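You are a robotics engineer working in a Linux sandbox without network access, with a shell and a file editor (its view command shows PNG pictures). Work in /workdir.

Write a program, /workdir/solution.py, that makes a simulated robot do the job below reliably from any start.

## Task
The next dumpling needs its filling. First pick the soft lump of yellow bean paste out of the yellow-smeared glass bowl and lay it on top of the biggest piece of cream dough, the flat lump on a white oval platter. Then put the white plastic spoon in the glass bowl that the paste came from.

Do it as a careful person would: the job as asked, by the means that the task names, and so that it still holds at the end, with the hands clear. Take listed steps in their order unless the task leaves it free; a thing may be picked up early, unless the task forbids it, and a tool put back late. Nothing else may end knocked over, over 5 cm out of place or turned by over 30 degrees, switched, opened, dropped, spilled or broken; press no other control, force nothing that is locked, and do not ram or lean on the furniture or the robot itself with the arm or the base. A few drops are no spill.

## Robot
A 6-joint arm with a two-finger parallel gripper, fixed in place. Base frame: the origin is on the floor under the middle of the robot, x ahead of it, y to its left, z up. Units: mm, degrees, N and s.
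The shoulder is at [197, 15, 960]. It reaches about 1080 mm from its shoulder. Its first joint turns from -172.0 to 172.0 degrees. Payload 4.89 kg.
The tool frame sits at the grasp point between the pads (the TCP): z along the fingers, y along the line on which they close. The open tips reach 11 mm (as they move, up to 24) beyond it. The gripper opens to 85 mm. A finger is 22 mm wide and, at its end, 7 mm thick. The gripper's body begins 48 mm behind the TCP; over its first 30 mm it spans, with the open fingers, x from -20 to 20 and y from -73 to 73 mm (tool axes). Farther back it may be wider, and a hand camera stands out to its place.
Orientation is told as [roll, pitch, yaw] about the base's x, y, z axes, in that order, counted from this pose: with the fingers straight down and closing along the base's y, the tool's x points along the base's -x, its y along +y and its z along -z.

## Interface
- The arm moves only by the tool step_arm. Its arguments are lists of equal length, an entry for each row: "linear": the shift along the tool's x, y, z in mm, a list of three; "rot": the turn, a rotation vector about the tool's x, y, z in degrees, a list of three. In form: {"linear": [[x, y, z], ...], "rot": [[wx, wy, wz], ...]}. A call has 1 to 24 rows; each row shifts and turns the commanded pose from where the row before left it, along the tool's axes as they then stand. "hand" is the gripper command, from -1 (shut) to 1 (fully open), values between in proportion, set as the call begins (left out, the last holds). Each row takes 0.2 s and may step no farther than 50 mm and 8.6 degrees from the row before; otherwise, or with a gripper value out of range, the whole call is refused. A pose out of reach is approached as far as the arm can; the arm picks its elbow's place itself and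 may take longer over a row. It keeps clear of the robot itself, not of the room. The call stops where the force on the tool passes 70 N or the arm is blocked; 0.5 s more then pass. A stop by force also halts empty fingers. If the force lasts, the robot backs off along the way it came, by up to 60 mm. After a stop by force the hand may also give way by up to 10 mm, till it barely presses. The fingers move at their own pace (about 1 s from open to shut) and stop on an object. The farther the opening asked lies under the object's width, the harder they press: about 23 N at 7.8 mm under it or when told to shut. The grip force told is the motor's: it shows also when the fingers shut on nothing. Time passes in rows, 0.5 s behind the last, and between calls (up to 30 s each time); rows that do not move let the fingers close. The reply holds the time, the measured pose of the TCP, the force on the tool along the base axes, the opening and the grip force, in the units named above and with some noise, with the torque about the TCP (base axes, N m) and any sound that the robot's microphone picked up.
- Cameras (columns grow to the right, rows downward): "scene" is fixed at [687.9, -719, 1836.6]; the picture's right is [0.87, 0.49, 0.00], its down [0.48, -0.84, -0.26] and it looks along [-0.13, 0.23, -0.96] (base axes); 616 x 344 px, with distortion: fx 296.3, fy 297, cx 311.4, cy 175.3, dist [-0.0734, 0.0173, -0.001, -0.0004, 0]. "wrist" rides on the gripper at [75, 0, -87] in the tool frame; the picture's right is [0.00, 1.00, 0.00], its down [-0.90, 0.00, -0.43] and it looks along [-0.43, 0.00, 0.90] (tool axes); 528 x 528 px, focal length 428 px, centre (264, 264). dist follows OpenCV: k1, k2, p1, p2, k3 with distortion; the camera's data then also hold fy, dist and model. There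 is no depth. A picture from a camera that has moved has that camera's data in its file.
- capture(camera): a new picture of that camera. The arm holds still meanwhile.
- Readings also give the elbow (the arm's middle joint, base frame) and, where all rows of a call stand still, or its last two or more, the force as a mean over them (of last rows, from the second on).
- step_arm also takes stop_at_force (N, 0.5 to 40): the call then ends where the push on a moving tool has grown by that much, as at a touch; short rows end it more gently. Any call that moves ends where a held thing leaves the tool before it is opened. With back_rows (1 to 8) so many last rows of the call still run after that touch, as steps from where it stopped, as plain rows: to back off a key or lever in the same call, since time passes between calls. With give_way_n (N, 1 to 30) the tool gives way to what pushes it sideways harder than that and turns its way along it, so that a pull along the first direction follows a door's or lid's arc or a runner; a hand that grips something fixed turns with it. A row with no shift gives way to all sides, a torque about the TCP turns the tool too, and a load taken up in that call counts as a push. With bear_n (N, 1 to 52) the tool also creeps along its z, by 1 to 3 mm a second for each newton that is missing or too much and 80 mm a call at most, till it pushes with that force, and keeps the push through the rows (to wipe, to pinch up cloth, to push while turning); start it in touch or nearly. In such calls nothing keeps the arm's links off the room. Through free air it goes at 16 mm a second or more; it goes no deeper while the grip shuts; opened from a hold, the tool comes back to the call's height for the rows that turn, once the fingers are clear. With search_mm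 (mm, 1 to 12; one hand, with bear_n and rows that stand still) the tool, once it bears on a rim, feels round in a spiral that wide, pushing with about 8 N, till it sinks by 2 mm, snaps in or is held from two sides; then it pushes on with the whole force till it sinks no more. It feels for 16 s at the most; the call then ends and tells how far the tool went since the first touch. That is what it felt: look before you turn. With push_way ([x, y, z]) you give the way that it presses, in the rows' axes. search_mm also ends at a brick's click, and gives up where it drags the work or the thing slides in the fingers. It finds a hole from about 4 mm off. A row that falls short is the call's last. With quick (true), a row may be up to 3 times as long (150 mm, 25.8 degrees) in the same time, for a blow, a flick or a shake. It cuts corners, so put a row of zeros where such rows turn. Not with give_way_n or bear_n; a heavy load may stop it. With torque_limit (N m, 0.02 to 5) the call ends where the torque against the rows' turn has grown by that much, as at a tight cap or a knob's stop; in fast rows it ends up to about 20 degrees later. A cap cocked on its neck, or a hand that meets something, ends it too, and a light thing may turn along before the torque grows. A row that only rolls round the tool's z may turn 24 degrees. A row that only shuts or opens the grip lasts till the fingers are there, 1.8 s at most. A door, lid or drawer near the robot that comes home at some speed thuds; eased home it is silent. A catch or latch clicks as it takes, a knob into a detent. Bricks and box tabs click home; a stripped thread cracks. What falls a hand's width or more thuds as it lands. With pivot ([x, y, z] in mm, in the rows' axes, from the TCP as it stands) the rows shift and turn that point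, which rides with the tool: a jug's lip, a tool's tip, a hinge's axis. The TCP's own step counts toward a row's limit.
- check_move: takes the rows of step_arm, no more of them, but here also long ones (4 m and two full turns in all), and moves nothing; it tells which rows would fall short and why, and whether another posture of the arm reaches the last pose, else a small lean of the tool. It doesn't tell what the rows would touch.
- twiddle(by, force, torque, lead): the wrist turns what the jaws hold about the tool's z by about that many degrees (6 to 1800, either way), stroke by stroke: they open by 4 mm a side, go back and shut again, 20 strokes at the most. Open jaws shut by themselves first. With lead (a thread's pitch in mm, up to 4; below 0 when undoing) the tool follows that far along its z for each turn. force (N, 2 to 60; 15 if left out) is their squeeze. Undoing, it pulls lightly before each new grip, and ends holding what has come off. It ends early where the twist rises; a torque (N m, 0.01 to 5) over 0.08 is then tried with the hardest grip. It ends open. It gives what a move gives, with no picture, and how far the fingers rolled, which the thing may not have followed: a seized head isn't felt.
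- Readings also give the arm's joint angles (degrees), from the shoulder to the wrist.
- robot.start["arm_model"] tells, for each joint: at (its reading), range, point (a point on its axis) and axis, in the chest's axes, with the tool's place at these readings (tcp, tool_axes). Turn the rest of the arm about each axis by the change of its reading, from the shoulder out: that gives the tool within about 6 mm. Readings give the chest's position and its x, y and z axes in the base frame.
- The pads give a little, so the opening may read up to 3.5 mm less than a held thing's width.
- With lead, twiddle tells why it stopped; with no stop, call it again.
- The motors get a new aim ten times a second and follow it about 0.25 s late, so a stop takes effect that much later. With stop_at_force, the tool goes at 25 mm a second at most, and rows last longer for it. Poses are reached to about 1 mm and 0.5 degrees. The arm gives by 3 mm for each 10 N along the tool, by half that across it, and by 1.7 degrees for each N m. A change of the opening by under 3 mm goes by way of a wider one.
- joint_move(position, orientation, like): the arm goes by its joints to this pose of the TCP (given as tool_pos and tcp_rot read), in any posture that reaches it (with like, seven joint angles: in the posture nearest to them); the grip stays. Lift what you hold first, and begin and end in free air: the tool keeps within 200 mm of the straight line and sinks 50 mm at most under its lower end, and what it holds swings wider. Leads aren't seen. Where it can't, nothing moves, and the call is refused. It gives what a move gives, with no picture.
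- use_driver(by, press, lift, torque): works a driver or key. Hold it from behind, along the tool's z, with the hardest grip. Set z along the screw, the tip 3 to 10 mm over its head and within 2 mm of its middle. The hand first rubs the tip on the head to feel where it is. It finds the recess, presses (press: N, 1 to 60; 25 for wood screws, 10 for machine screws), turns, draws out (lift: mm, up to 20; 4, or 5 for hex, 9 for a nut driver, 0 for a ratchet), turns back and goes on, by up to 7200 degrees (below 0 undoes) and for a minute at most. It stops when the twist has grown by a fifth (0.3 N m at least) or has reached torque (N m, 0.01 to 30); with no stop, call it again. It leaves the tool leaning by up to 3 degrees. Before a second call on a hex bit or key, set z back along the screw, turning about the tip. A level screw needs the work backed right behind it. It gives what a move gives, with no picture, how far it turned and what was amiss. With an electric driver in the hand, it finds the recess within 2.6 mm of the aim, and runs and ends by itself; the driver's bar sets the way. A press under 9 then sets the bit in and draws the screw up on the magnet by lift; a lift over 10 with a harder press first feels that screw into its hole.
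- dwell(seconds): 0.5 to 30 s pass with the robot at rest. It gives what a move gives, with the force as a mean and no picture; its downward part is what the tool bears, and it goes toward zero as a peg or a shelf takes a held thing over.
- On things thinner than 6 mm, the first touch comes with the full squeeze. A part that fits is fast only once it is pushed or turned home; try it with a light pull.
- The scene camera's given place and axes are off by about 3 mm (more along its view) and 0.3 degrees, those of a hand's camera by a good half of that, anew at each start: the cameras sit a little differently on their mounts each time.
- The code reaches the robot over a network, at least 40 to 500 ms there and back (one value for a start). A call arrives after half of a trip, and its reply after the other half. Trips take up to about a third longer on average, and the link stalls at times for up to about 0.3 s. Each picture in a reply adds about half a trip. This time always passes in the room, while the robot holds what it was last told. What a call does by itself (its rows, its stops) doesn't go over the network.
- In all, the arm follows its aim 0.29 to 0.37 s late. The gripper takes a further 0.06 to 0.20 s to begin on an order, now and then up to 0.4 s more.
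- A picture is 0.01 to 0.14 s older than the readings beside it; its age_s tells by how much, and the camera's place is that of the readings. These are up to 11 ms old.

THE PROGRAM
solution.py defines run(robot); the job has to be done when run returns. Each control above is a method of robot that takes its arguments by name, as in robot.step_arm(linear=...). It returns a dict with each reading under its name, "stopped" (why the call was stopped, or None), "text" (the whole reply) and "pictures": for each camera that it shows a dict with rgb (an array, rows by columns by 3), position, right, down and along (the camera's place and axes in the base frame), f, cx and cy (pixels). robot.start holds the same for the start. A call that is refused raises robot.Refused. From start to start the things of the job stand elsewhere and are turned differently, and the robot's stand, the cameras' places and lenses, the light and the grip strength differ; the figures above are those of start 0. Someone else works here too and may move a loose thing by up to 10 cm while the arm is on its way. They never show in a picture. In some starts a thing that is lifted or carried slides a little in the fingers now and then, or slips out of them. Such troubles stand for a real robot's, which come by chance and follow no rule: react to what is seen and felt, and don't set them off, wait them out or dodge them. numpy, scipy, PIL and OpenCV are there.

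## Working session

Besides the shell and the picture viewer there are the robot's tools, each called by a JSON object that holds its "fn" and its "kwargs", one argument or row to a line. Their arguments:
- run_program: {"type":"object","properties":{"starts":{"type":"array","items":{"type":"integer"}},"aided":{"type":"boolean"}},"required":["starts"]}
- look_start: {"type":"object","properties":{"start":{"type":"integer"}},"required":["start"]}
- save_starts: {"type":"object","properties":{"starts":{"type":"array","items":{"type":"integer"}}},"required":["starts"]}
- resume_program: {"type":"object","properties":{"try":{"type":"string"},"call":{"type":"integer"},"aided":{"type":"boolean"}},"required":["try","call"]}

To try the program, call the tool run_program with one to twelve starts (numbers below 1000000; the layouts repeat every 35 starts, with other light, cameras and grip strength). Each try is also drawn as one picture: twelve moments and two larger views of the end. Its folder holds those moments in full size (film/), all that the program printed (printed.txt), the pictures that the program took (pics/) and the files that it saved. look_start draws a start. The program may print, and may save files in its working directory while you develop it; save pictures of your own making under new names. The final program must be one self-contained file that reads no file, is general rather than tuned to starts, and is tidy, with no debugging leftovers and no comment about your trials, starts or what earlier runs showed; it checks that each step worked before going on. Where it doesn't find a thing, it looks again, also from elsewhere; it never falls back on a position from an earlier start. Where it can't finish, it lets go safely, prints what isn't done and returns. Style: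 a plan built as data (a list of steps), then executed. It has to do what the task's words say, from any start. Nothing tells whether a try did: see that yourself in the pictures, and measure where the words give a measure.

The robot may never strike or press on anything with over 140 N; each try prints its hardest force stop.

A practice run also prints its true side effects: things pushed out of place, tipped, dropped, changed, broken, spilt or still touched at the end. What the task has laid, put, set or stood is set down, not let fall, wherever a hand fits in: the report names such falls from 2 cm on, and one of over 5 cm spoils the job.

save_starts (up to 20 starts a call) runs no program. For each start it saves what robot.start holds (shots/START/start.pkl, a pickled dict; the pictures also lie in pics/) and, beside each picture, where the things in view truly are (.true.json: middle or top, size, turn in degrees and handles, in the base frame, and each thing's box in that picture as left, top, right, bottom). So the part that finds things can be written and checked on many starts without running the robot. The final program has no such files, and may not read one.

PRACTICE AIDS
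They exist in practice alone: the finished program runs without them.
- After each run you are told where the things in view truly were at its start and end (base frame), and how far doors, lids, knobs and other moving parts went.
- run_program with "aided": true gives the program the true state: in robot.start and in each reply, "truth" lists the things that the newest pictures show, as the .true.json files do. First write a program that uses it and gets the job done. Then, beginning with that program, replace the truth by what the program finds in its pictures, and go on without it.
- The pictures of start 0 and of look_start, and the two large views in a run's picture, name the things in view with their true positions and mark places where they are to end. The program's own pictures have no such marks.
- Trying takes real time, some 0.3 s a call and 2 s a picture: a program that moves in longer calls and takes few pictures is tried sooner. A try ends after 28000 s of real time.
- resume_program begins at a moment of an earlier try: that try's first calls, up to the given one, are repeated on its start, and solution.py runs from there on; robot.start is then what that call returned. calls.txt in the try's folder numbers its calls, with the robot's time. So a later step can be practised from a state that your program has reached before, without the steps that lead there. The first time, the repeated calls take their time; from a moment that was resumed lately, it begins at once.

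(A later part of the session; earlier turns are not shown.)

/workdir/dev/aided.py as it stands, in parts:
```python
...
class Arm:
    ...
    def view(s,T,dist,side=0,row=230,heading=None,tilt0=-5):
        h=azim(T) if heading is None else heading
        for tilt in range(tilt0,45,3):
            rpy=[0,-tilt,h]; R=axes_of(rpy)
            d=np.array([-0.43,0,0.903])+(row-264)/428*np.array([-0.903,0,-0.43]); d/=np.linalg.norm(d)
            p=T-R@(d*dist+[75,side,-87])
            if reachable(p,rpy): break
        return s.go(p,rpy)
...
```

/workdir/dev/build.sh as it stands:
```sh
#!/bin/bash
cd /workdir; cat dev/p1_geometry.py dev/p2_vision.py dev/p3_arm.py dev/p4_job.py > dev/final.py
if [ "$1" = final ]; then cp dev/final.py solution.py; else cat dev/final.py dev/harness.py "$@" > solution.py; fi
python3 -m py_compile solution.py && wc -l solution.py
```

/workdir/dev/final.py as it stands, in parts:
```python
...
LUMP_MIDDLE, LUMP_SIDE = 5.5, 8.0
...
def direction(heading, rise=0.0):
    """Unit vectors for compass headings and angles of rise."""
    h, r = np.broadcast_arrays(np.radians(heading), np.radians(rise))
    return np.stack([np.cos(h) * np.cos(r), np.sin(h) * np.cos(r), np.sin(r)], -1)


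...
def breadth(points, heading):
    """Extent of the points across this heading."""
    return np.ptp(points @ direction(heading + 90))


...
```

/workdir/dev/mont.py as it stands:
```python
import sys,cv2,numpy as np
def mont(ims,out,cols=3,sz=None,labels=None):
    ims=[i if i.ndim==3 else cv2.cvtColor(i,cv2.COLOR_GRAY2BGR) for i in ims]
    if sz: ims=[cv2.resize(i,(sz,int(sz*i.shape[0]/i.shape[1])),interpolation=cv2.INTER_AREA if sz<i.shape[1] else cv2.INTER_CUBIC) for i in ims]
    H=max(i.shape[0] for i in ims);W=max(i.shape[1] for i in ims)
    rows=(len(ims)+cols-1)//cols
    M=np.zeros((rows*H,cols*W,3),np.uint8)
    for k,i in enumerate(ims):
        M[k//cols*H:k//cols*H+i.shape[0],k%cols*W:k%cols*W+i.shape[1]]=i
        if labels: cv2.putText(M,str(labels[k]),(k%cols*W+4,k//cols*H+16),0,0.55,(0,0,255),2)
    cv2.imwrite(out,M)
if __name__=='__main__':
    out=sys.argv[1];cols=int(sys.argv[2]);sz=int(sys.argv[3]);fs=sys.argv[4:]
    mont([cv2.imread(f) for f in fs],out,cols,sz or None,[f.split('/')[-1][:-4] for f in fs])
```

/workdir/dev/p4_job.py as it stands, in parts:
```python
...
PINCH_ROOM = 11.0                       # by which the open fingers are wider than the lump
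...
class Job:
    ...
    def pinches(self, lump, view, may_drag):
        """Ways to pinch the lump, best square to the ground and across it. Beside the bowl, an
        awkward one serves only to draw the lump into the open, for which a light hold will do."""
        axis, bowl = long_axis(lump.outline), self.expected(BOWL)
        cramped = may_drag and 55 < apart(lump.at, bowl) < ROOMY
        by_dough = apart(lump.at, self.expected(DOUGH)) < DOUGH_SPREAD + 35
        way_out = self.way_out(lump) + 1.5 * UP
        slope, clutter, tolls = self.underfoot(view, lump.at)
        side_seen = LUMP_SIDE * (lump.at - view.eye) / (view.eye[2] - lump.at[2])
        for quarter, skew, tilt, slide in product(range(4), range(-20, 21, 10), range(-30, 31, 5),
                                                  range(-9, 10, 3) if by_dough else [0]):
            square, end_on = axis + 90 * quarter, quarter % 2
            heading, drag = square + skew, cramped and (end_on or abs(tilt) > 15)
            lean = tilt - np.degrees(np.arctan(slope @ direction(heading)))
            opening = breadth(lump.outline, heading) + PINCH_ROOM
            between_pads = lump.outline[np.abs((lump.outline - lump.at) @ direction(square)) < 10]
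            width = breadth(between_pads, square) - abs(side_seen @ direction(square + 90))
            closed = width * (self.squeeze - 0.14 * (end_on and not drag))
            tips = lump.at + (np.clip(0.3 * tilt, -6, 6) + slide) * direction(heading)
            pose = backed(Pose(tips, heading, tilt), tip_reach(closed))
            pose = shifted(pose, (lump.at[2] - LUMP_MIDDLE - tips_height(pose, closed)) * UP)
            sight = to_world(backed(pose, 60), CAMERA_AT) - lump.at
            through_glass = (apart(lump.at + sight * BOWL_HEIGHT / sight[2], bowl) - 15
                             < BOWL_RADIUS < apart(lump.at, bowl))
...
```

View /tmp/a.png

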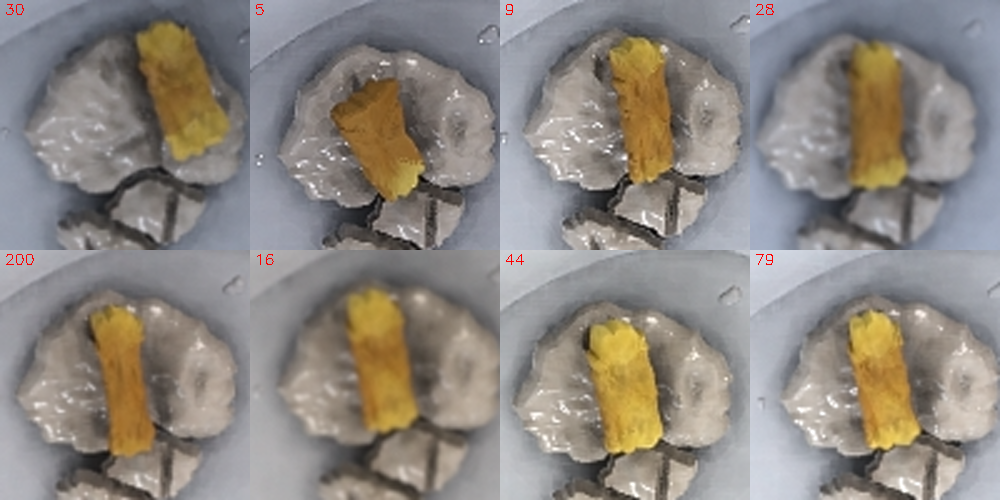

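```bash
cd /workdir; dev/build.sh final; cp dev/final.py dev/final_v6.py; md5sum solution.py dev/final_v6.py; awk 'length>100' solution.py | wc -l; diff dev/final_v5.py solution.py; python3 -m pyflakes solution.py 2>&1 | head; grep -n -i "truth\|open(\|pickle\|debug\|start [0-9]\|trial" solution.py; cat dev/p1_geometry.py
```

```text
1238 solution.py
46ed24ab63b81444d442662d41348d0e  solution.py
46ed24ab63b81444d442662d41348d0e  dev/final_v6.py
0
956c956,957
<             width = breadth(lump.outline, square) - abs(side_seen @ direction(square + 90))
---
>             between_pads = lump.outline[np.abs((lump.outline - lump.at) @ direction(square)) < 10]
>             width = breadth(between_pads, square) - abs(side_seen @ direction(square + 90))
1019c1020
<         """Note where the lump is in the hand; if it has slipped, the next pinch will be firmer."""
---
>         """Note where the lump is in the hand; if it keeps slipping, pinches become firmer."""
1022c1023
<         if lump:
---
>         if lump and breadth(lump.outline, long_axis(lump.outline) + 90) > 19:   # else on end
1025d1025
<         self.squeeze = max(self.squeeze - 0.04, 0.78)
1026a1027,1028
>             self.squeeze = max(self.squeeze - 0.04, 0.78)
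>         if self.attempt > 1:
1028c1030,1031
<         if shows_paste(view, to_world(pose, [0, 0, tip_reach(self.arm.opening)])):
---
>         tips = to_world(pose, [[x, 0, tip_reach(self.arm.opening)] for x in (-6, 0, 6)])
>         if any(shows_paste(view, point) for point in tips):
python3.13: No module named pyflakes
"""Lay the bean paste on the big piece of dough, then put the spoon in the paste bowl.

The fixed camera gives rough places, the hand camera fine ones just before each
grip and release, and every last approach is guarded by touch. Units: mm, degrees.
"""
from collections import namedtuple
from itertools import product

import cv2
import numpy as np
from scipy.spatial import cKDTree
from scipy.spatial.transform import Rotation

# Sizes of the things; heights count from the counter, whose own height is measured.
USUAL_COUNTER = 800.0
LUMP_MIDDLE, LUMP_SIDE = 5.5, 8.0
DOUGH_MIDDLE, DOUGH_TOP = 12.0, 17.0
PLATTER_HEIGHT, PLATTER_AREA = 36.0, 63000.0
PLATTER_INSIDE = np.array([(0, PLATTER_HEIGHT), (58, 5.5)])             # from the rim, height
BOWL_RADIUS, BOWL_HEIGHT = 84.5, 64.0
BOWL_INSIDE = np.array([(0, 4.5), (29, 4.5), (38, 7.5), (48, 12), (57, 18.5), (65, 29),
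                        (71.5, 40.5), (82, 64)])                        # radius, height
SPOON_SIDE = np.array([(-64.5, 2), (-62, 5.5), (-58, 9.2), (-50, 13.4), (-40, 15), (-31, 13.7),
                       (-23, 9.7), (-17, 5.2), (-9, 4.1), (9, 4.1), (30, 4.9), (55, 5.6),
                       (64.5, 4.2)])                                    # along, half width
SPOON_KEEL = np.array([(-64.5, -3), (-52, -8), (-40, -10), (-25, -7), (0, -2), (64.5, -2)])

UP = np.array([0.0, 0.0, 1.0])
CAMERA_AT = np.array([75.0, 0.0, -87.0])
SIGHT = np.array([-0.34, 0.0, 0.94])    # from the hand camera, just past the fingers

Pose = namedtuple("Pose", "at heading tilt")
Patch = namedtuple("Patch", "at outline", defaults=[None])
Spoon = namedtuple("Spoon", "at heading tilt")


class Setback(Exception):
    """A step did not work out; the plan goes on from the step named, if one is."""

    def __init__(self, reason, resume=None):
        super().__init__(reason)
        self.resume = resume


# ---------------------------------------------------------------- geometry

def wrap(angle):
    return (angle + 180.0) % 360.0 - 180.0


def direction(heading, rise=0.0):
    """Unit vectors for compass headings and angles of rise."""
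    h, r = np.broadcast_arrays(np.radians(heading), np.radians(rise))
    return np.stack([np.cos(h) * np.cos(r), np.sin(h) * np.cos(r), np.sin(r)], -1)


def heading_of(vector):
    return np.degrees(np.arctan2(vector[1], vector[0]))


def apart(a, b):
    """Horizontal distance."""
    return float(np.hypot(a[0] - b[0], a[1] - b[1]))


def breadth(points, heading):
    """Extent of the points across this heading."""
    return np.ptp(points @ direction(heading + 90))


def long_axis(points):
    return min(range(0, 180, 3), key=lambda heading: breadth(points, heading))


def at_height(point, z):
    return np.array([point[0], point[1], z], float)


def axes_of(heading, tilt):
    """Tool axes as columns: fingers down, then swung by tilt toward the heading."""
    return np.stack([-direction(heading, tilt), direction(heading + 90),
                     direction(heading, tilt - 90)], -1)


def to_world(pose, points):
    return pose.at + np.asarray(points, float) @ axes_of(pose.heading, pose.tilt).T


def to_tool(pose, points):
    return (points - pose.at) @ axes_of(pose.heading, pose.tilt)


def shifted(pose, by):
    return pose._replace(at=pose.at + by)


def backed(pose, distance):
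    """The pose drawn back along the fingers."""
    return pose._replace(at=to_world(pose, [0, 0, -distance]))


def alike(a, b):
    """Whether two poses put the fingers in much the same place, whichever finger goes where."""
    _, closing, pointing = np.sum(axes_of(a.heading, a.tilt) * axes_of(b.heading, b.tilt), 0)
    return apart(a.at, b.at) < 30 and abs(closing) > 0.7 and pointing > np.cos(np.radians(12))


def tip_reach(opening):
    """How far the fingertips stand beyond the TCP; they swing on links."""
    return 0.945 * np.sqrt(57.15 ** 2 - (opening / 2 - 4.9) ** 2) - 29.6


def tips_height(pose, opening):
    return to_world(pose, [[x, 0, tip_reach(opening)] for x in (-11, 11)])[:, 2].min()


def finger_points(opening):
    """Points of the finger on the tool's +y side, with its linkage."""
    inner, tip, knuckle = opening / 2, tip_reach(opening), 58 + 0.18 * opening
    back = np.array([(11, inner + 7.5, tip), (11, inner + 8, tip - 14), (13, inner + 14, tip - 32),
                     (19, inner + 24, tip - 46), (19, knuckle, -62), (19, knuckle, -74)])
    levels = np.concatenate([np.linspace(a, b, 4) for a, b in zip(back, back[1:])])
    return np.array([(side * x, across, z) for x, y, z in levels for side in (-1, 0, 1)
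                     for across in np.linspace(inner, y, 3)])


def hand_points(opening):
    """Points of the whole hand in the tool frame: fingers, body, side box and camera."""
    finger = finger_points(opening)
    body = [39 * direction(a) + [0, 0, z] for a in range(0, 360, 15) for z in range(-150, -59, 10)]
    boxes = [list(product(*np.linspace(low, high, 5).T)) for low, high in
             (((-56, -21, -118), (-30, 21, -74)), ((60, -15, -116), (91, 15, -80)))]
    return np.concatenate([finger, finger * [1, -1, 1], body, *boxes])


def spoon_points(spoon, local):
    """Places (along, across, up) of the spoon in the base frame; poses may be arrays."""
    axes = np.stack([direction(spoon.heading, spoon.tilt), direction(spoon.heading + 90),
                     direction(spoon.heading, spoon.tilt + 90)], -2)
    return np.asarray(spoon.at)[..., None, :] + np.asarray(local, float) @ axes


def spoon_outline(count):
    """Points round the spoon and their outward normals, in its own axes."""
    along, half = SPOON_SIDE.T
    side = np.stack([along, half, np.interp(along, [-40, -17], [-2, 0])], 1)
    loop = np.concatenate([side, side[::-1] * [1, -1, 1], side[:1]])
    steps = np.linalg.norm(np.diff(loop, axis=0), axis=1)
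    run = np.concatenate([[0], np.cumsum(steps)])
    marks = (np.arange(count) * run[-1] / count - steps[-1] / 2) % run[-1]
    points = np.stack([np.interp(marks, run, column) for column in loop.T], 1)
    tangents = np.roll(points, -1, 0) - np.roll(points, 1, 0)
    normals = np.cross(UP, tangents)
    return points, normals / np.linalg.norm(normals, axis=1, keepdims=True)


def carried_spoon(pose, grip):
    """The spoon's pose, from the places of its middle and its handle in the tool frame."""
    middle, handle = to_world(pose, grip)
    axis = (handle - middle) / np.linalg.norm(handle - middle)
    return Spoon(middle, heading_of(axis), np.degrees(np.arcsin(axis[2])))


def resting_place(spoon):
    """Where the middle of a spoon, so turned, lies in the bowl, counted from the bowl's foot."""
    along, up = SPOON_KEEL.T
    slides = np.arange(-20.0, 31.0)[:, None] * direction(spoon.heading)
    keel = spoon_points(spoon._replace(at=slides), np.stack([along, 0 * along, up], 1))
    lifts = np.max(np.interp(np.linalg.norm(keel[..., :2], axis=-1), *BOWL_INSIDE.T)
                   - keel[..., 2], axis=1)
    return slides[np.argmin(lifts)] + lifts.min() * UP


def bowl_wall(rim):
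    """Points of the wall of the bowl that has the middle of its rim here."""
    radii = np.linspace(48, BOWL_INSIDE[-1, 0], 18)
    return np.concatenate([rim + (radius + 1.5) * direction(np.arange(0, 360, 2.0))
                           + (np.interp(radius, *BOWL_INSIDE.T) - BOWL_HEIGHT) * UP
                           for radius in radii])


def platter_ground(rim, point):
    """Height and upward slope of the platter with this rim at a point; nought off the platter."""
    polygon = rim[:, :2].astype(np.float32)
    depths = [cv2.pointPolygonTest(polygon, (point[:2] + step).tolist(), True) if len(rim) else -1
              for step in ((0, 0), (10, 0), (0, 10), (-10, 0), (0, -10))]
    heights = np.interp(depths, *PLATTER_INSIDE.T) * (depths[0] > 0)
    return heights[0], np.append(heights[1:3] - heights[3:], 0) / 20


def level_crossing(eye, sight, z):
    """Where a line of sight passes this height."""
    return eye + sight * (z - eye[2]) / sight[2]


def crossing(eyes, points):
    """Where two lines of sight meet, and by how much they miss each other."""
    rays = [(p - e) / np.linalg.norm(p - e) for e, p in zip(eyes, points)]
    s, t = np.linalg.lstsq(np.stack([rays[0], -rays[1]], 1), eyes[1] - eyes[0], rcond=None)[0]
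    a, b = eyes[0] + s * rays[0], eyes[1] + t * rays[1]
    return (a + b) / 2, float(np.linalg.norm(a - b))
```

```bash
cd /workdir; sed -n 1,48p dev/p2_vision.py; sed -n 153,520p dev/p2_vision.py
```

```text
# ---------------------------------------------------------------- seeing

def blur(image, sigma):
    return cv2.GaussianBlur(image, (0, 0), sigma) if sigma > 0.3 else image


def disc(radius):
    size = 2 * max(1, round(radius)) + 1
    return cv2.getStructuringElement(cv2.MORPH_ELLIPSE, (size, size))


def opened(mask, radius):
    return cv2.morphologyEx(mask.astype(np.uint8), cv2.MORPH_OPEN, disc(radius))


def closed(mask, radius):
    return cv2.morphologyEx(mask.astype(np.uint8), cv2.MORPH_CLOSE, disc(radius))


def grown(mask, radius):
    return cv2.dilate(mask.astype(np.uint8), disc(radius)) > 0


def outlines(mask):
    return cv2.findContours(mask.astype(np.uint8), cv2.RETR_EXTERNAL, cv2.CHAIN_APPROX_NONE)[0]


def filled(shape, contour):
    return cv2.drawContours(np.zeros(shape, np.uint8), [contour], 0, 1, -1) > 0


def stone_colour(rgb):
    """Mean colour of the speckled counter, against which all colours are judged."""
    rgb = rgb.astype(np.float32) + 4
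    grey, smooth = np.log(rgb[..., 1]), blur(rgb, 3)
    speckle = cv2.medianBlur(np.abs(blur(grey, 0.7) - blur(grey, 3)), 5)
    speckle = cv2.erode(blur(speckle, 2), disc(4))
    plain = (smooth.min(2) > 0.65 * smooth.max(2)) & (smooth[..., 1] > 0.6 * np.median(rgb))
    stone = smooth[plain & (speckle >= np.percentile(speckle[plain], 75))]
    return np.median(stone / stone[:, 1:2], 0)


def channels(rgb):
    """Log brightness, and red and blue relative to green."""
    logs = np.log(np.maximum(rgb, 1))
    return logs[..., 1], logs[..., 0] - logs[..., 1], logs[..., 2] - logs[..., 1]



def find_clutter(view, near):
    """Square millimetres round the lump that are taken up by something other than the ground."""
    chart = Chart(view, near, 50, 1.0)
    _, red, blue = chart.colours(1.5)
    warmth = red - blue
    other = (np.abs(warmth - np.median(warmth)) > 0.12) | (np.abs(red - np.median(red)) > 0.2)
    other &= chart.seen & ~grown(blue < -0.3, 4)
    return chart.place(np.argwhere(opened(other, 2))[:, ::-1])


def find_rims(view, near, radius):
    """Middles of the bowls' rims, each with the share of yellow inside; near is at rim height."""
    chart = Chart(view, near, radius + BOWL_RADIUS + 10, cell_for(view, near, 1.5))
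    light = chart.colours(1.3)[0]
    _, red, blue = chart.colours(2.0)
    seen = ~grown(~chart.seen, 3)
    slope = np.stack(np.gradient(light, chart.cell)[::-1])
    slope *= seen / (np.hypot(*slope) + 0.015)
    span = int(BOWL_RADIUS / chart.cell) + 3
    offsets = np.stack(np.meshgrid(*[np.arange(-span, span + 1) * chart.cell] * 2))
    distance = np.maximum(np.hypot(*offsets), 1e-6)
    ring = np.clip(1 - np.abs(distance - BOWL_RADIUS - 0.7) / (1.5 * chart.cell), 0, 1)
    ring, inside = ring / ring.sum(), (distance < BOWL_RADIUS) / np.sum(distance < BOWL_RADIUS)

    def gather(image, kernel):
        return cv2.filter2D(image.astype(np.float32), -1, kernel, borderType=cv2.BORDER_CONSTANT)

    votes = -sum(gather(s, ring * o / distance) for s, o in zip(slope, offsets))
    score = votes / np.sqrt(np.maximum(gather(seen, ring), 0.45))
    yellow = gather(seen * (blue < -0.2) * (red > -0.05) * (red < 0.12), inside)
    convincing = 0.2 if radius < 200 else 0.39      # a wide search meets more chance rings
    rims = []
    while score.max() > convincing:
        cell = cv2.minMaxLoc(score)[3]
        rims.append((chart.place(cell), yellow[cell[::-1]]))
        cv2.circle(score, cell, int(1.7 * BOWL_RADIUS / chart.cell), 0, -1)
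    return [rim for rim in rims if apart(rim[0], near) <= radius]


def find_bowl(view, near, radius):
    """The glass bowl that is smeared with more yellow than the lump alone would show."""
    at, yellow = max(find_rims(view, near, radius), key=lambda rim: rim[1], default=(None, 0))
    return Patch(at) if yellow > 0.034 else None


def white_patches(chart):
    """Convex outlines of the large bluish-white surfaces, each with its own mask."""
    light, red, blue = chart.colours(1.5)
    white = chart.seen & (red - blue < -0.17) & (red - blue > -0.42) & (red > -0.17)
    if not white.any():
        return []
    white &= light > np.percentile(light[white], 70) - 0.45
    white = closed(opened(white, 3 / chart.cell), 3 / chart.cell)
    return [(cv2.convexHull(c), filled(white.shape, c) & (white > 0)) for c in outlines(white)
            if cv2.contourArea(c) * chart.cell ** 2 > 4000]


def dough_within(chart, hull, white):
    """Inner radius and core of the widest cream patch on this platter, paste included."""
    light, red, blue = (c - np.median(c[white]) for c in chart.colours(0.8))
    inside = ~grown(~filled(white.shape, hull), 4 / chart.cell)
    paste = grown((red - blue > 0.6) & (red > 0.08), 4.5 / chart.cell)
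    cream = ((red - blue > 0.075) & (red > 0.02) & (light > -0.55)) | paste
    cream &= inside & chart.seen
    for gap in cv2.findContours(cream.astype(np.uint8), cv2.RETR_LIST, cv2.CHAIN_APPROX_NONE)[0]:
        if cv2.contourArea(gap) * chart.cell ** 2 < 120:
            cream |= filled(cream.shape, gap)
    depth = cv2.distanceTransform(cream.astype(np.uint8), cv2.DIST_L2, 5) * chart.cell
    if not 16 < depth.max() < 33:
        return None
    labels = cv2.connectedComponents((depth > 0.75 * depth.max()).astype(np.uint8))[1]
    core = chart.place(np.argwhere(labels == labels.flat[np.argmax(depth)])[:, ::-1])
    return depth.max(), Patch(core.mean(0), core)


def find_dough(view, near, radius):
    """Middle of the biggest piece of dough on a white platter."""
    chart = Chart(view, near, radius + 110, cell_for(view, near, 0.8))
    found = [dough_within(chart, *patch) for patch in white_patches(chart)]
    found = [f for f in found if f and apart(f[1].at, near) <= radius]
    return max(found, key=lambda f: f[0])[1] if found else None


def find_platter_rim(view, near):
    """Points round the rim of the platter at this place; none unless all of it is in sight."""
    chart = Chart(view, near, 330, 2.0)
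    for hull, _ in white_patches(chart):
        whole = 0.75 < cv2.contourArea(hull) * chart.cell ** 2 / PLATTER_AREA < 1.25
        if whole and cv2.pointPolygonTest(hull, [330 / chart.cell] * 2, False) > 0:
            return chart.place(outlines(filled(chart.seen.shape, hull))[0][:, 0])
    return np.empty((0, 3))


def spoon_edge(inner, outer):
    """How much a step of colour looks like the spoon's edge: it is whiter than the counter
    and the glass, and warmer than the platter."""
    (light_a, red_a, blue_a), (light_b, red_b, blue_b) = inner, outer
    whiter = (light_a + blue_a - light_b - blue_b) / 0.16
    warmer = (red_a - blue_a - red_b + blue_b) / 0.08
    tint = np.exp(-((red_a - blue_a + 0.145) / 0.11) ** 4)
    return np.tanh(np.maximum(whiter, np.minimum(warmer, 4 + 2 * whiter))) * tint


def fit_spoon(views, start, spread):
    """Fit the spoon's outline to the views; spread is that of x, y, z, heading and tilt."""
    points, normals = spoon_outline(80)
    random = np.random.default_rng(0)
    first, spread = np.array([*start.at, start.heading, start.tilt]), np.array(spread, float)
    mean, scatter = first, np.diag(spread ** 2)
    for width in (3.0, 2.0, 1.2):
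        gaps = [max(width, view.pixel_size(start.at)) for view in views]
        images = [blur(v.rgb, 0.45 * g / v.pixel_size(start.at)) for v, g in zip(views, gaps)]
        for _ in range(6):
            tries = random.multivariate_normal(mean, scatter, 300)
            poses = Spoon(tries[:, :3], tries[:, 3], tries[:, 4])
            scores = []
            for view, image, gap in zip(views, images, gaps):
                inner, seen_in = view.sample(spoon_points(poses, points - gap * normals), image)
                outer, seen_out = view.sample(spoon_points(poses, points + gap * normals), image)
                seen = seen_in & seen_out
                edge = spoon_edge(channels(inner), channels(outer))
                scores.append((edge * seen).sum(1) / np.maximum(seen.sum(1), 0.6 * len(points)))
            rank = np.mean(scores, 0) - 0.002 * (((tries - first) / spread) ** 2).sum(1)
            best = np.argsort(-rank)[:30]
            mean = tries[best].mean(0)
            scatter = 1.3 * np.cov(tries[best].T) + np.diag((0.02 * spread) ** 2)
    return Spoon(mean[:3], wrap(mean[3]), mean[4]), float(np.min(scores, 0)[best[0]])


def find_spoon(view, near, radius):
    """Slide the spoon's outline over the view in all directions and refine the best match."""
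    pad = 60
    chart = Chart(view, near, radius + 75, 1.6)
    colours = np.stack(chart.colours(1.3))
    edges = []
    for heading in range(0, 360, 15):
        step = np.round(direction(heading)[:2] * 2.2).astype(int)
        inner, outer = (np.roll(colours, tuple(s * step), (2, 1)) for s in (1, -1))
        edge = np.where(chart.seen, spoon_edge(inner, outer), 0.3).astype(np.float32)
        edges.append(np.pad(edge, pad))
    points, normals = spoon_outline(40)
    size, matches = len(chart.seen), []
    for heading, tilt in product(range(0, 360, 4), (0.0, 14.0)):
        outline = spoon_points(Spoon(near, heading, tilt), points) - view.eye
        cells = (view.eye + outline * (near[2] - view.eye[2]) / outline[:, 2:] - near) / chart.cell
        cells = np.clip(np.round(cells).astype(int), -pad, pad) + pad
        ways = np.round((heading_of(normals.T) + heading) / 15).astype(int) % len(edges)
        total = sum(edges[w][y:y + size, x:x + size] for (x, y, _), w in zip(cells, ways))
        _, peak, _, cell = cv2.minMaxLoc(total)
        matches.append((peak, Spoon(chart.place(cell), heading, tilt)))
    rough = max(matches, key=lambda match: match[0])[1]
    spoon, score = fit_spoon([view], rough, (4, 4, 8, 3, 6))
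    return spoon if score > 0.55 and apart(spoon.at, near) <= radius else None


def counter_height(views, near):
    """The level at which the counter's speckles coincide in two views."""
    def likeness(z, cell):
        charts = [Chart(view, at_height(near, z), 110, cell) for view in views]
        both = charts[0].seen & charts[1].seen
        a, b = ((c.colours()[0] - c.colours(4 * cell)[0]).clip(-0.2, 0.2)[both] for c in charts)
        return float(a @ b / (np.linalg.norm(a) * np.linalg.norm(b) + 1e-9))

    rough = max(near[2] + np.arange(-80.0, 81, 8), key=lambda z: likeness(z, 2.5))
    fine = max(rough + np.arange(-6, 6.1, 0.5), key=lambda z: likeness(z, 1.0))
    if likeness(fine, 1.0) < 0.25:
        raise Setback("the counter's height cannot be made out")
    return fine


Thing = namedtuple("Thing", "name find height range")      # range: how far off it is sought
PASTE = Thing("bean paste", find_lump, LUMP_MIDDLE, 750)
DOUGH = Thing("big piece of dough", find_dough, DOUGH_MIDDLE, 750)
BOWL = Thing("paste bowl", find_bowl, BOWL_HEIGHT, 750)
SPOON = Thing("spoon", find_spoon, 20.0, 260)
```

```bash
cd /workdir; python3 - <<'E'
s=open('dev/p4_job.py').read()
s=s.replace('''            between_pads = lump.outline[np.abs((lump.outline - lump.at) @ direction(square)) < 10]
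''','''            between_pads = outline[np.abs(outline @ direction(square)) < 10]
''')
s=s.replace('''        side_seen = LUMP_SIDE * (lump.at - view.eye) / (view.eye[2] - lump.at[2])
''','''        outline = lump.outline - lump.outline.mean(0)
        side_seen = LUMP_SIDE * (lump.at - view.eye) / (view.eye[2] - lump.at[2])
''')
s=s.replace("opening = breadth(lump.outline, heading) + PINCH_ROOM\n            between","opening = breadth(outline, heading) + PINCH_ROOM\n            between")
open('dev/p4_job.py','w').write(s)
E
dev/build.sh final; cp dev/final.py dev/final_v6.py; md5sum solution.py; awk 'length>100' solution.py | wc -l; diff dev/final_v5.py solution.py
```

```text
1239 solution.py
b93e471d4cee0b39f5198277451a9c68  solution.py
0
948a949
>         outline = lump.outline - lump.outline.mean(0)
955,956c956,958
<             opening = breadth(lump.outline, heading) + PINCH_ROOM
<             width = breadth(lump.outline, square) - abs(side_seen @ direction(square + 90))
---
>             opening = breadth(outline, heading) + PINCH_ROOM
>             between_pads = outline[np.abs(outline @ direction(square)) < 10]
>             width = breadth(between_pads, square) - abs(side_seen @ direction(square + 90))
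1019c1021
<         """Note where the lump is in the hand; if it has slipped, the next pinch will be firmer."""
---
>         """Note where the lump is in the hand; if it keeps slipping, pinches become firmer."""
1022c1024
<         if lump:
---
>         if lump and breadth(lump.outline, long_axis(lump.outline) + 90) > 19:   # else on end
1025d1026
<         self.squeeze = max(self.squeeze - 0.04, 0.78)
1026a1028,1029
>             self.squeeze = max(self.squeeze - 0.04, 0.78)
>         if self.attempt > 1:
1028c1031,1032
<         if shows_paste(view, to_world(pose, [0, 0, tip_reach(self.arm.opening)])):
---
>         tips = to_world(pose, [[x, 0, tip_reach(self.arm.opening)] for x in (-6, 0, 6)])
>         if any(shows_paste(view, point) for point in tips):
```

{"fn": "run_program", "kwargs": {
  "starts": [211,212,213,214,215,216,217,218,219,220,221,222]
}}

```text
start 211: the program ran to its end; ended at 106 s after 59 calls; force stops 0; side effects: none; picture: runs/099_start211/film.png
truly, at the start (base frame, mm): bean paste lump middle [635.0, -524.0, 805.0]; dough lump middle [642.0, -242.0, 810.0]; plastic spoon middle [753.0, -263.0, 823.0], turned -174.0 degrees; glass paste bowl middle [523.0, -620.0, 832.0], turned -140.0 degrees; leaf shred middle [476.0, -424.0, 801.0]; leaf shred middle [482.0, -433.0, 801.0]; dinner plate middle [262.0, -785.0, 812.0], turned -135.0 degrees
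truly, at the end (base frame, mm): bean paste lump middle [639.0, -242.0, 821.0]; dough lump middle [642.0, -242.0, 810.0]; plastic spoon middle [531.0, -628.0, 831.0], turned 128.0 degrees; glass paste bowl middle [523.0, -620.0, 832.0], turned -140.0 degrees; dough piece middle [670.0, -245.0, 811.0]; dough piece middle [678.0, -263.0, 811.0]; oval platter middle [687.0, -288.0, 818.0], turned -150.0 degrees; untied leaf parcel middle [736.0, -345.0, 810.0]; untied leaf parcel middle [704.0, -375.0, 811.0]; tie offcut middle [959.0, -144.0, 814.0]; rice bowl middle [943.0, -417.0, 826.0], turned -135.0 degrees; tied leaf parcel middle [983.0, -150.0, 810.0]; tied leaf parcel middle [993.0, -182.0, 813.0]; leaf tie middle [1013.0, -225.0, 817.0]; glass oil bowl middle [886.0, -544.0, 832.0], turned -135.0 degrees
truly, parts that move: top island drawer unit drawer slides from 0 (shut) to 475 (open) mm: 0 at the start, 0 to 0 on the way, 0 at the end; second island drawer unit drawer slides from 0 (shut) to 475 (open) mm: 0 at the start, 0 to 0 on the way, 0 at the end; third island drawer unit drawer slides from 0 (shut) to 475 (open) mm: 0 at the start, 0 to 0 on the way, 0 at the end
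Done: the paste lies on the dough and the spoon in the paste bowl.

start 212: the program ran to its end; ended at 115 s after 59 calls; force stops 0; side effects: none; picture: runs/099_start212/film.png
truly, at the start (base frame, mm): bean paste lump middle [777.0, -524.0, 805.0]; dough lump middle [783.0, -242.0, 810.0]; plastic spoon middle [894.0, -263.0, 823.0], turned -174.0 degrees; glass paste bowl middle [697.0, -717.0, 832.0], turned -106.0 degrees; dough piece middle [812.0, -245.0, 811.0]; dough piece middle [820.0, -263.0, 811.0]
truly, at the end (base frame, mm): bean paste lump middle [781.0, -243.0, 821.0]; dough lump middle [783.0, -242.0, 810.0]; plastic spoon middle [707.0, -728.0, 832.0], turned 133.0 degrees; glass paste bowl middle [697.0, -717.0, 832.0], turned -106.0 degrees; dough piece middle [812.0, -245.0, 811.0]; dough piece middle [820.0, -263.0, 811.0]; oval platter middle [829.0, -287.0, 818.0], turned -150.0 degrees; untied leaf parcel middle [877.0, -345.0, 810.0]; untied leaf parcel middle [845.0, -374.0, 811.0]; rice bowl middle [1084.0, -417.0, 826.0], turned -135.0 degrees; tied leaf parcel middle [1135.0, -182.0, 813.0]; leaf tie middle [1154.0, -225.0, 817.0]; glass oil bowl middle [1027.0, -544.0, 832.0], turned -135.0 degrees
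truly, parts that move: top island drawer unit drawer slides from 0 (shut) to 475 (open) mm: 0 at the start, 0 to 0 on the way, 0 at the end
Done: the paste lies on the dough and the spoon in the paste bowl.

start 213: the program ran to its end; ended at 110 s after 59 calls; force stops 0; side effects: none; picture: runs/099_start213/film.png
truly, at the start (base frame, mm): bean paste lump middle [706.0, -524.0, 805.0]; dough lump middle [712.0, -242.0, 810.0]; plastic spoon middle [824.0, -263.0, 823.0], turned -174.0 degrees; glass paste bowl middle [678.0, -727.0, 832.0], turned -45.0 degrees; leaf shred middle [547.0, -424.0, 801.0]; leaf shred middle [553.0, -433.0, 801.0]; dinner plate middle [332.0, -785.0, 812.0], turned -135.0 degrees
truly, at the end (base frame, mm): bean paste lump middle [711.0, -242.0, 821.0]; dough lump middle [712.0, -242.0, 810.0]; plastic spoon middle [684.0, -733.0, 831.0], turned 131.0 degrees; glass paste bowl middle [677.0, -727.0, 832.0], turned -45.0 degrees; dough piece middle [741.0, -245.0, 811.0]; dough piece middle [749.0, -263.0, 811.0]; oval platter middle [758.0, -287.0, 818.0], turned -150.0 degrees; untied leaf parcel middle [806.0, -345.0, 810.0]; untied leaf parcel middle [775.0, -374.0, 811.0]; rice bowl middle [1013.0, -417.0, 826.0], turned -135.0 degrees; tied leaf parcel middle [1054.0, -150.0, 810.0]; tied leaf parcel middle [1064.0, -182.0, 813.0]; leaf tie middle [1083.0, -225.0, 817.0]; glass oil bowl middle [956.0, -544.0, 832.0], turned -135.0 degrees; tied leaf parcel middle [1091.0, -153.0, 810.0]
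truly, parts that move: top island drawer unit drawer slides from 0 (shut) to 475 (open) mm: 0 at the start, 0 to 0 on the way, 0 at the end
Done: the paste lies on the dough and the spoon in the paste bowl.

start 214: the program ran to its end; ended at 116 s after 59 calls; force stops 0; side effects: none; picture: runs/099_start214/film.png
truly, at the start (base frame, mm): bean paste lump middle [741.0, -489.0, 805.0]; dough lump middle [748.0, -207.0, 810.0]; plastic spoon middle [859.0, -228.0, 823.0], turned -174.0 degrees; glass paste bowl middle [677.0, -680.0, 832.0], turned -88.0 degrees; dinner plate middle [368.0, -750.0, 812.0], turned -135.0 degrees; leaf shred middle [582.0, -388.0, 801.0]; leaf shred middle [588.0, -397.0, 801.0]
truly, at the end (base frame, mm): bean paste lump middle [746.0, -208.0, 821.0]; dough lump middle [748.0, -207.0, 810.0]; plastic spoon middle [684.0, -688.0, 831.0], turned 132.0 degrees; glass paste bowl middle [677.0, -680.0, 832.0], turned -88.0 degrees; dough piece middle [776.0, -209.0, 811.0]; dough piece middle [784.0, -228.0, 811.0]; oval platter middle [793.0, -252.0, 818.0], turned -151.0 degrees; untied leaf parcel middle [842.0, -310.0, 810.0]; untied leaf parcel middle [810.0, -339.0, 811.0]; rice bowl middle [1049.0, -381.0, 826.0], turned -135.0 degrees; glass oil bowl middle [992.0, -509.0, 832.0], turned -135.0 degrees
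truly, parts that move: top island drawer unit drawer slides from 0 (shut) to 475 (open) mm: 0 at the start, 0 to 0 on the way, 0 at the end
Done: the paste lies on the dough and the spoon in the paste bowl.

start 215: the program ran to its end; ended at 139 s after 61 calls; force stops 0; side effects: none; picture: runs/099_start215/film.png
truly, at the start (base frame, mm): bean paste lump middle [706.0, -595.0, 805.0]; dough lump middle [712.0, -313.0, 810.0]; plastic spoon middle [824.0, -334.0, 823.0], turned -174.0 degrees; glass paste bowl middle [673.0, -719.0, 832.0], turned -42.0 degrees; dough piece middle [741.0, -315.0, 811.0]; dough piece middle [749.0, -334.0, 811.0]; oval platter middle [758.0, -358.0, 818.0], turned -150.0 degrees
truly, at the end (base frame, mm): bean paste lump middle [712.0, -313.0, 821.0]; dough lump middle [712.0, -313.0, 810.0]; plastic spoon middle [678.0, -726.0, 831.0], turned 130.0 degrees; glass paste bowl middle [672.0, -719.0, 832.0], turned -42.0 degrees; dough piece middle [741.0, -315.0, 811.0]; dough piece middle [749.0, -334.0, 811.0]; oval platter middle [758.0, -358.0, 818.0], turned -150.0 degrees; untied leaf parcel middle [806.0, -416.0, 810.0]; untied leaf parcel middle [775.0, -445.0, 811.0]; rice bowl middle [1013.0, -487.0, 826.0], turned -135.0 degrees; tied leaf parcel middle [1054.0, -221.0, 810.0]; tied leaf parcel middle [1064.0, -253.0, 813.0]; leaf tie middle [1083.0, -296.0, 817.0]; glass oil bowl middle [956.0, -614.0, 832.0], turned -135.0 degrees; tied leaf parcel middle [1091.0, -224.0, 810.0]
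truly, parts that move: top island drawer unit drawer slides from 0 (shut) to 475 (open) mm: 0 at the start, 0 to 0 on the way, 0 at the end
Done: the paste lies on the dough and the spoon in the paste bowl.

start 216: the program ran to its end; ended at 111 s after 59 calls; force stops 0; side effects: none; picture: runs/099_start216/film.png
truly, at the start (base frame, mm): bean paste lump middle [671.0, -560.0, 805.0]; dough lump middle [677.0, -277.0, 810.0]; plastic spoon middle [788.0, -298.0, 823.0], turned -174.0 degrees; glass paste bowl middle [541.0, -689.0, 832.0], turned -142.0 degrees
truly, at the end (base frame, mm): bean paste lump middle [677.0, -281.0, 821.0]; dough lump middle [677.0, -277.0, 810.0]; plastic spoon middle [549.0, -695.0, 831.0], turned 125.0 degrees; glass paste bowl middle [541.0, -689.0, 832.0], turned -142.0 degrees; dough piece middle [706.0, -280.0, 811.0]; dough piece middle [714.0, -298.0, 811.0]; oval platter middle [723.0, -323.0, 818.0], turned -150.0 degrees; untied leaf parcel middle [771.0, -380.0, 810.0]; untied leaf parcel middle [739.0, -410.0, 811.0]; rice bowl middle [978.0, -452.0, 826.0], turned -135.0 degrees; tied leaf parcel middle [1018.0, -185.0, 810.0]; tied leaf parcel middle [1029.0, -218.0, 813.0]; leaf tie middle [1048.0, -260.0, 817.0]; glass oil bowl middle [921.0, -579.0, 832.0], turned -135.0 degrees
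truly, parts that move: top island drawer unit drawer slides from 0 (shut) to 475 (open) mm: 0 at the start, 0 to 0 on the way, 0 at the end; second island drawer unit drawer slides from 0 (shut) to 475 (open) mm: 0 at the start, 0 to 0 on the way, 0 at the end; third island drawer unit drawer slides from 0 (shut) to 475 (open) mm: 0 at the start, 0 to 0 on the way, 0 at the end
Done: the paste lies on the dough and the spoon in the paste bowl.

start 217: the program ran to its end; ended at 303 s after 182 calls; force stops 0; side effects: none; picture: runs/099_start217/film.png
truly, at the start (base frame, mm): bean paste lump middle [671.0, -489.0, 805.0]; dough lump middle [677.0, -207.0, 810.0]; plastic spoon middle [788.0, -227.0, 823.0], turned -174.0 degrees; glass paste bowl middle [598.0, -593.0, 832.0], turned -141.0 degrees; leaf shred middle [512.0, -388.0, 801.0]; leaf shred middle [518.0, -397.0, 801.0]; oval platter middle [723.0, -252.0, 818.0], turned -150.0 degrees; untied leaf parcel middle [739.0, -339.0, 811.0]; dough piece middle [713.0, -228.0, 811.0]; dough piece middle [706.0, -209.0, 811.0]; untied leaf parcel middle [771.0, -309.0, 810.0]
truly, at the end (base frame, mm): bean paste lump middle [678.0, -206.0, 821.0]; dough lump middle [677.0, -207.0, 810.0]; plastic spoon middle [605.0, -600.0, 831.0], turned 133.0 degrees; glass paste bowl middle [598.0, -593.0, 832.0], turned -141.0 degrees; dough piece middle [706.0, -209.0, 811.0]; dough piece middle [714.0, -228.0, 811.0]; oval platter middle [723.0, -252.0, 818.0], turned -150.0 degrees; untied leaf parcel middle [771.0, -309.0, 810.0]; untied leaf parcel middle [739.0, -339.0, 811.0]; rice bowl middle [978.0, -381.0, 826.0], turned -135.0 degrees; glass oil bowl middle [921.0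, -508.0, 832.0], turned -135.0 degrees
truly, parts that move: top island drawer unit drawer slides from 0 (shut) to 475 (open) mm: 0 at the start, 0 to 0 on the way, 0 at the end; second island drawer unit drawer slides from 0 (shut) to 475 (open) mm: 0 at the start, 0 to 0 on the way, 0 at the end
lay paste: the big piece of dough is not to be seen
lay paste: the big piece of dough is not to be seen
lay paste: the big piece of dough is not to be seen
lay paste: the big piece of dough is not to be seen
Done: the paste lies on the dough and the spoon in the paste bowl.

start 218: the program ran to its end; ended at 164 s after 81 calls; force stops 0; side effects: none; picture: runs/099_start218/film.png
truly, at the start (base frame, mm): bean paste lump middle [706.0, -595.0, 805.0]; dough lump middle [712.0, -313.0, 810.0]; plastic spoon middle [824.0, -334.0, 823.0], turned -174.0 degrees; glass paste bowl middle [615.0, -672.0, 832.0], turned 162.0 degrees
truly, at the end (base frame, mm): bean paste lump middle [711.0, -314.0, 821.0]; dough lump middle [712.0, -313.0, 810.0]; plastic spoon middle [622.0, -678.0, 831.0], turned 131.0 degrees; glass paste bowl middle [615.0, -672.0, 832.0], turned 162.0 degrees; dough piece middle [741.0, -315.0, 811.0]; dough piece middle [749.0, -334.0, 811.0]; oval platter middle [758.0, -358.0, 818.0], turned -150.0 degrees; untied leaf parcel middle [806.0, -416.0, 810.0]; untied leaf parcel middle [775.0, -445.0, 811.0]; rice bowl middle [1013.0, -487.0, 826.0], turned -135.0 degrees; glass oil bowl middle [956.0, -614.0, 832.0], turned -135.0 degrees
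truly, parts that move: top island drawer unit drawer slides from 0 (shut) to 475 (open) mm: 0 at the start, 0 to 0 on the way, 0 at the end
Done: the paste lies on the dough and the spoon in the paste bowl.

start 219: the program ran to its end; ended at 109 s after 59 calls; force stops 0; side effects: none; picture: runs/099_start219/film.png
truly, at the start (base frame, mm): bean paste lump middle [741.0, -560.0, 805.0]; dough lump middle [748.0, -277.0, 810.0]; plastic spoon middle [859.0, -298.0, 823.0], turned -174.0 degrees; glass paste bowl middle [658.0, -753.0, 832.0], turned -56.0 degrees
truly, at the end (base frame, mm): bean paste lump middle [747.0, -280.0, 821.0]; dough lump middle [748.0, -277.0, 810.0]; plastic spoon middle [665.0, -763.0, 831.0], turned 128.0 degrees; glass paste bowl middle [658.0, -753.0, 832.0], turned -56.0 degrees; dough piece middle [776.0, -280.0, 811.0]; dough piece middle [784.0, -298.0, 811.0]; oval platter middle [793.0, -323.0, 818.0], turned -151.0 degrees; untied leaf parcel middle [842.0, -380.0, 810.0]; untied leaf parcel middle [810.0, -410.0, 811.0]; rice bowl middle [1049.0, -452.0, 826.0], turned -135.0 degrees; glass oil bowl middle [992.0, -579.0, 832.0], turned -135.0 degrees
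truly, parts that move: top island drawer unit drawer slides from 0 (shut) to 475 (open) mm: 0 at the start, 0 to 0 on the way, 0 at the end
Done: the paste lies on the dough and the spoon in the paste bowl.

start 220: the program ran to its end; ended at 173 s after 83 calls; force stops 0; side effects: none; picture: runs/099_start220/film.png
truly, at the start (base frame, mm): bean paste lump middle [671.0, -489.0, 805.0]; dough lump middle [677.0, -207.0, 810.0]; plastic spoon middle [788.0, -227.0, 823.0], turned -174.0 degrees; glass paste bowl middle [575.0, -539.0, 832.0], turned 18.0 degrees; leaf shred middle [512.0, -388.0, 801.0]; leaf shred middle [518.0, -397.0, 801.0]; oval platter middle [723.0, -252.0, 818.0], turned -150.0 degrees; dough piece middle [706.0, -209.0, 811.0]; dough piece middle [713.0, -228.0, 811.0]; untied leaf parcel middle [739.0, -339.0, 811.0]; untied leaf parcel middle [771.0, -309.0, 810.0]
truly, at the end (base frame, mm): bean paste lump middle [678.0, -207.0, 821.0]; dough lump middle [677.0, -207.0, 810.0]; plastic spoon middle [588.0, -547.0, 832.0], turned 134.0 degrees; glass paste bowl middle [576.0, -540.0, 832.0], turned 17.0 degrees; dough piece middle [706.0, -209.0, 811.0]; dough piece middle [714.0, -228.0, 811.0]; oval platter middle [723.0, -252.0, 818.0], turned -150.0 degrees; untied leaf parcel middle [771.0, -309.0, 810.0]; untied leaf parcel middle [739.0, -339.0, 811.0]; rice bowl middle [978.0, -381.0, 826.0], turned -135.0 degrees; tied leaf parcel middle [1018.0, -115.0, 810.0]; tied leaf parcel middle [1029.0, -147.0, 813.0]; leaf tie middle [1048.0, -189.0, 817.0]; glass oil bowl middle [921.0, -508.0, 832.0], turned -135.0 degrees; tied leaf parcel middle [1056.0, -118.0, 810.0]
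Done: the paste lies on the dough and the spoon in the paste bowl.

start 221: the program ran to its end; ended at 107 s after 59 calls; force stops 0; side effects: none; picture: runs/099_start221/film.png
truly, at the start (base frame, mm): bean paste lump middle [741.0, -560.0, 805.0]; dough lump middle [748.0, -277.0, 810.0]; plastic spoon middle [859.0, -298.0, 823.0], turned -174.0 degrees; glass paste bowl middle [727.0, -759.0, 832.0], turned -174.0 degrees; leaf shred middle [583.0, -459.0, 801.0]; leaf shred middle [588.0, -468.0, 801.0]
truly, at the end (base frame, mm): bean paste lump middle [747.0, -277.0, 821.0]; dough lump middle [748.0, -277.0, 810.0]; plastic spoon middle [739.0, -770.0, 832.0], turned 132.0 degrees; glass paste bowl middle [727.0, -759.0, 832.0], turned -174.0 degrees; dough piece middle [776.0, -280.0, 811.0]; dough piece middle [784.0, -298.0, 811.0]; oval platter middle [793.0, -323.0, 818.0], turned -150.0 degrees; untied leaf parcel middle [842.0, -380.0, 810.0]; untied leaf parcel middle [810.0, -410.0, 811.0]; leaf shred middle [583.0, -459.0, 801.0]; leaf shred middle [588.0, -468.0, 801.0]; rice bowl middle [1049.0, -452.0, 826.0], turned -135.0 degrees; tied leaf parcel middle [1089.0, -185.0, 810.0]; tied leaf parcel middle [1099.0, -218.0, 813.0]; leaf tie middle [1119.0, -260.0, 817.0]; glass oil bowl middle [992.0, -579.0, 832.0], turned -135.0 degrees
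truly, parts that move: top island drawer unit drawer slides from 0 (shut) to 475 (open) mm: 0 at the start, 0 to 0 on the way, 0 at the end
Done: the paste lies on the dough and the spoon in the paste bowl.

start 222: the program ran to its end; ended at 174 s after 83 calls; force stops 0; side effects: none; picture: runs/099_start222/film.png
truly, at the start (base frame, mm): bean paste lump middle [706.0, -595.0, 805.0]; dough lump middle [712.0, -313.0, 810.0]; plastic spoon middle [824.0, -334.0, 823.0], turned -174.0 degrees; glass paste bowl middle [620.0, -657.0, 832.0], turned -3.0 degrees
truly, at the end (base frame, mm): bean paste lump middle [711.0, -316.0, 821.0]; dough lump middle [712.0, -313.0, 810.0]; plastic spoon middle [624.0, -665.0, 830.0], turned 131.0 degrees; glass paste bowl middle [619.0, -657.0, 832.0], turned -3.0 degrees; dough piece middle [741.0, -315.0, 811.0]; dough piece middle [749.0, -334.0, 811.0]; oval platter middle [758.0, -358.0, 818.0], turned -151.0 degrees; untied leaf parcel middle [806.0, -416.0, 810.0]; untied leaf parcel middle [775.0, -445.0, 811.0]; rice bowl middle [1013.0, -487.0, 826.0], turned -135.0 degrees; glass oil bowl middle [956.0, -614.0, 832.0], turned -135.0 degrees
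truly, parts that move: top island drawer unit drawer slides from 0 (shut) to 475 (open) mm: 0 at the start, 0 to 0 on the way, 0 at the end
Done: the paste lies on the dough and the spoon in the paste bowl.
```

```bash
cd /workdir; P=runs/099_start217/pics; ls $P | grep png | tr '\n' ' '; python3 dev/mont.py /tmp/a.png 3 500 $P/000_scene.png $(ls $P/*wrist.png | sed -n '7,14p')
```

```text
000_scene.png 000_wrist.png 002_wrist.png 005_wrist.png 008_wrist.png 010_wrist.png 015_wrist.png 039_wrist.png 041_wrist.png 046_wrist.png 059_wrist.png 062_wrist.png 063_scene.png 065_wrist.png 066_scene.png 068_wrist.png 069_scene.png 071_wrist.png 072_scene.png 075_wrist.png 076_scene.png 078_wrist.png 079_scene.png 081_wrist.png 082_scene.png 083_wrist.png 085_wrist.png 086_scene.png 088_wrist.png 089_scene.png 091_wrist.png 092_scene.png 094_wrist.png 095_scene.png 097_wrist.png 098_scene.png 100_wrist.png 101_scene.png 103_wrist.png 104_scene.png 105_wrist.png 107_wrist.png 108_scene.png 110_wrist.png 111_scene.png 113_wrist.png 114_scene.png 116_wrist.png 117_scene.png 119_wrist.png 120_scene.png 122_wrist.png 123_scene.png 125_wrist.png 126_scene.png 127_wrist.png 129_wrist.png 130_scene.png 132_wrist.png 133_scene.png 135_wrist.png 136_scene.png 138_wrist.png 139_scene.png 141_wrist.png 142_scene.png 144_wrist.png 145_scene.png 147_wrist.png 148_scene.png 149_wrist.png 151_wrist.png 152_scene.png 154_wrist.png 155_scene.png 157_wrist.png 159_wrist.png 161_wrist.png 169_wrist.png 171_wrist.png 174_wrist.png 176_wrist.png 177_scene.png 181_wrist.png 190_wrist.png 198_wrist.png 200_wrist.png 
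```

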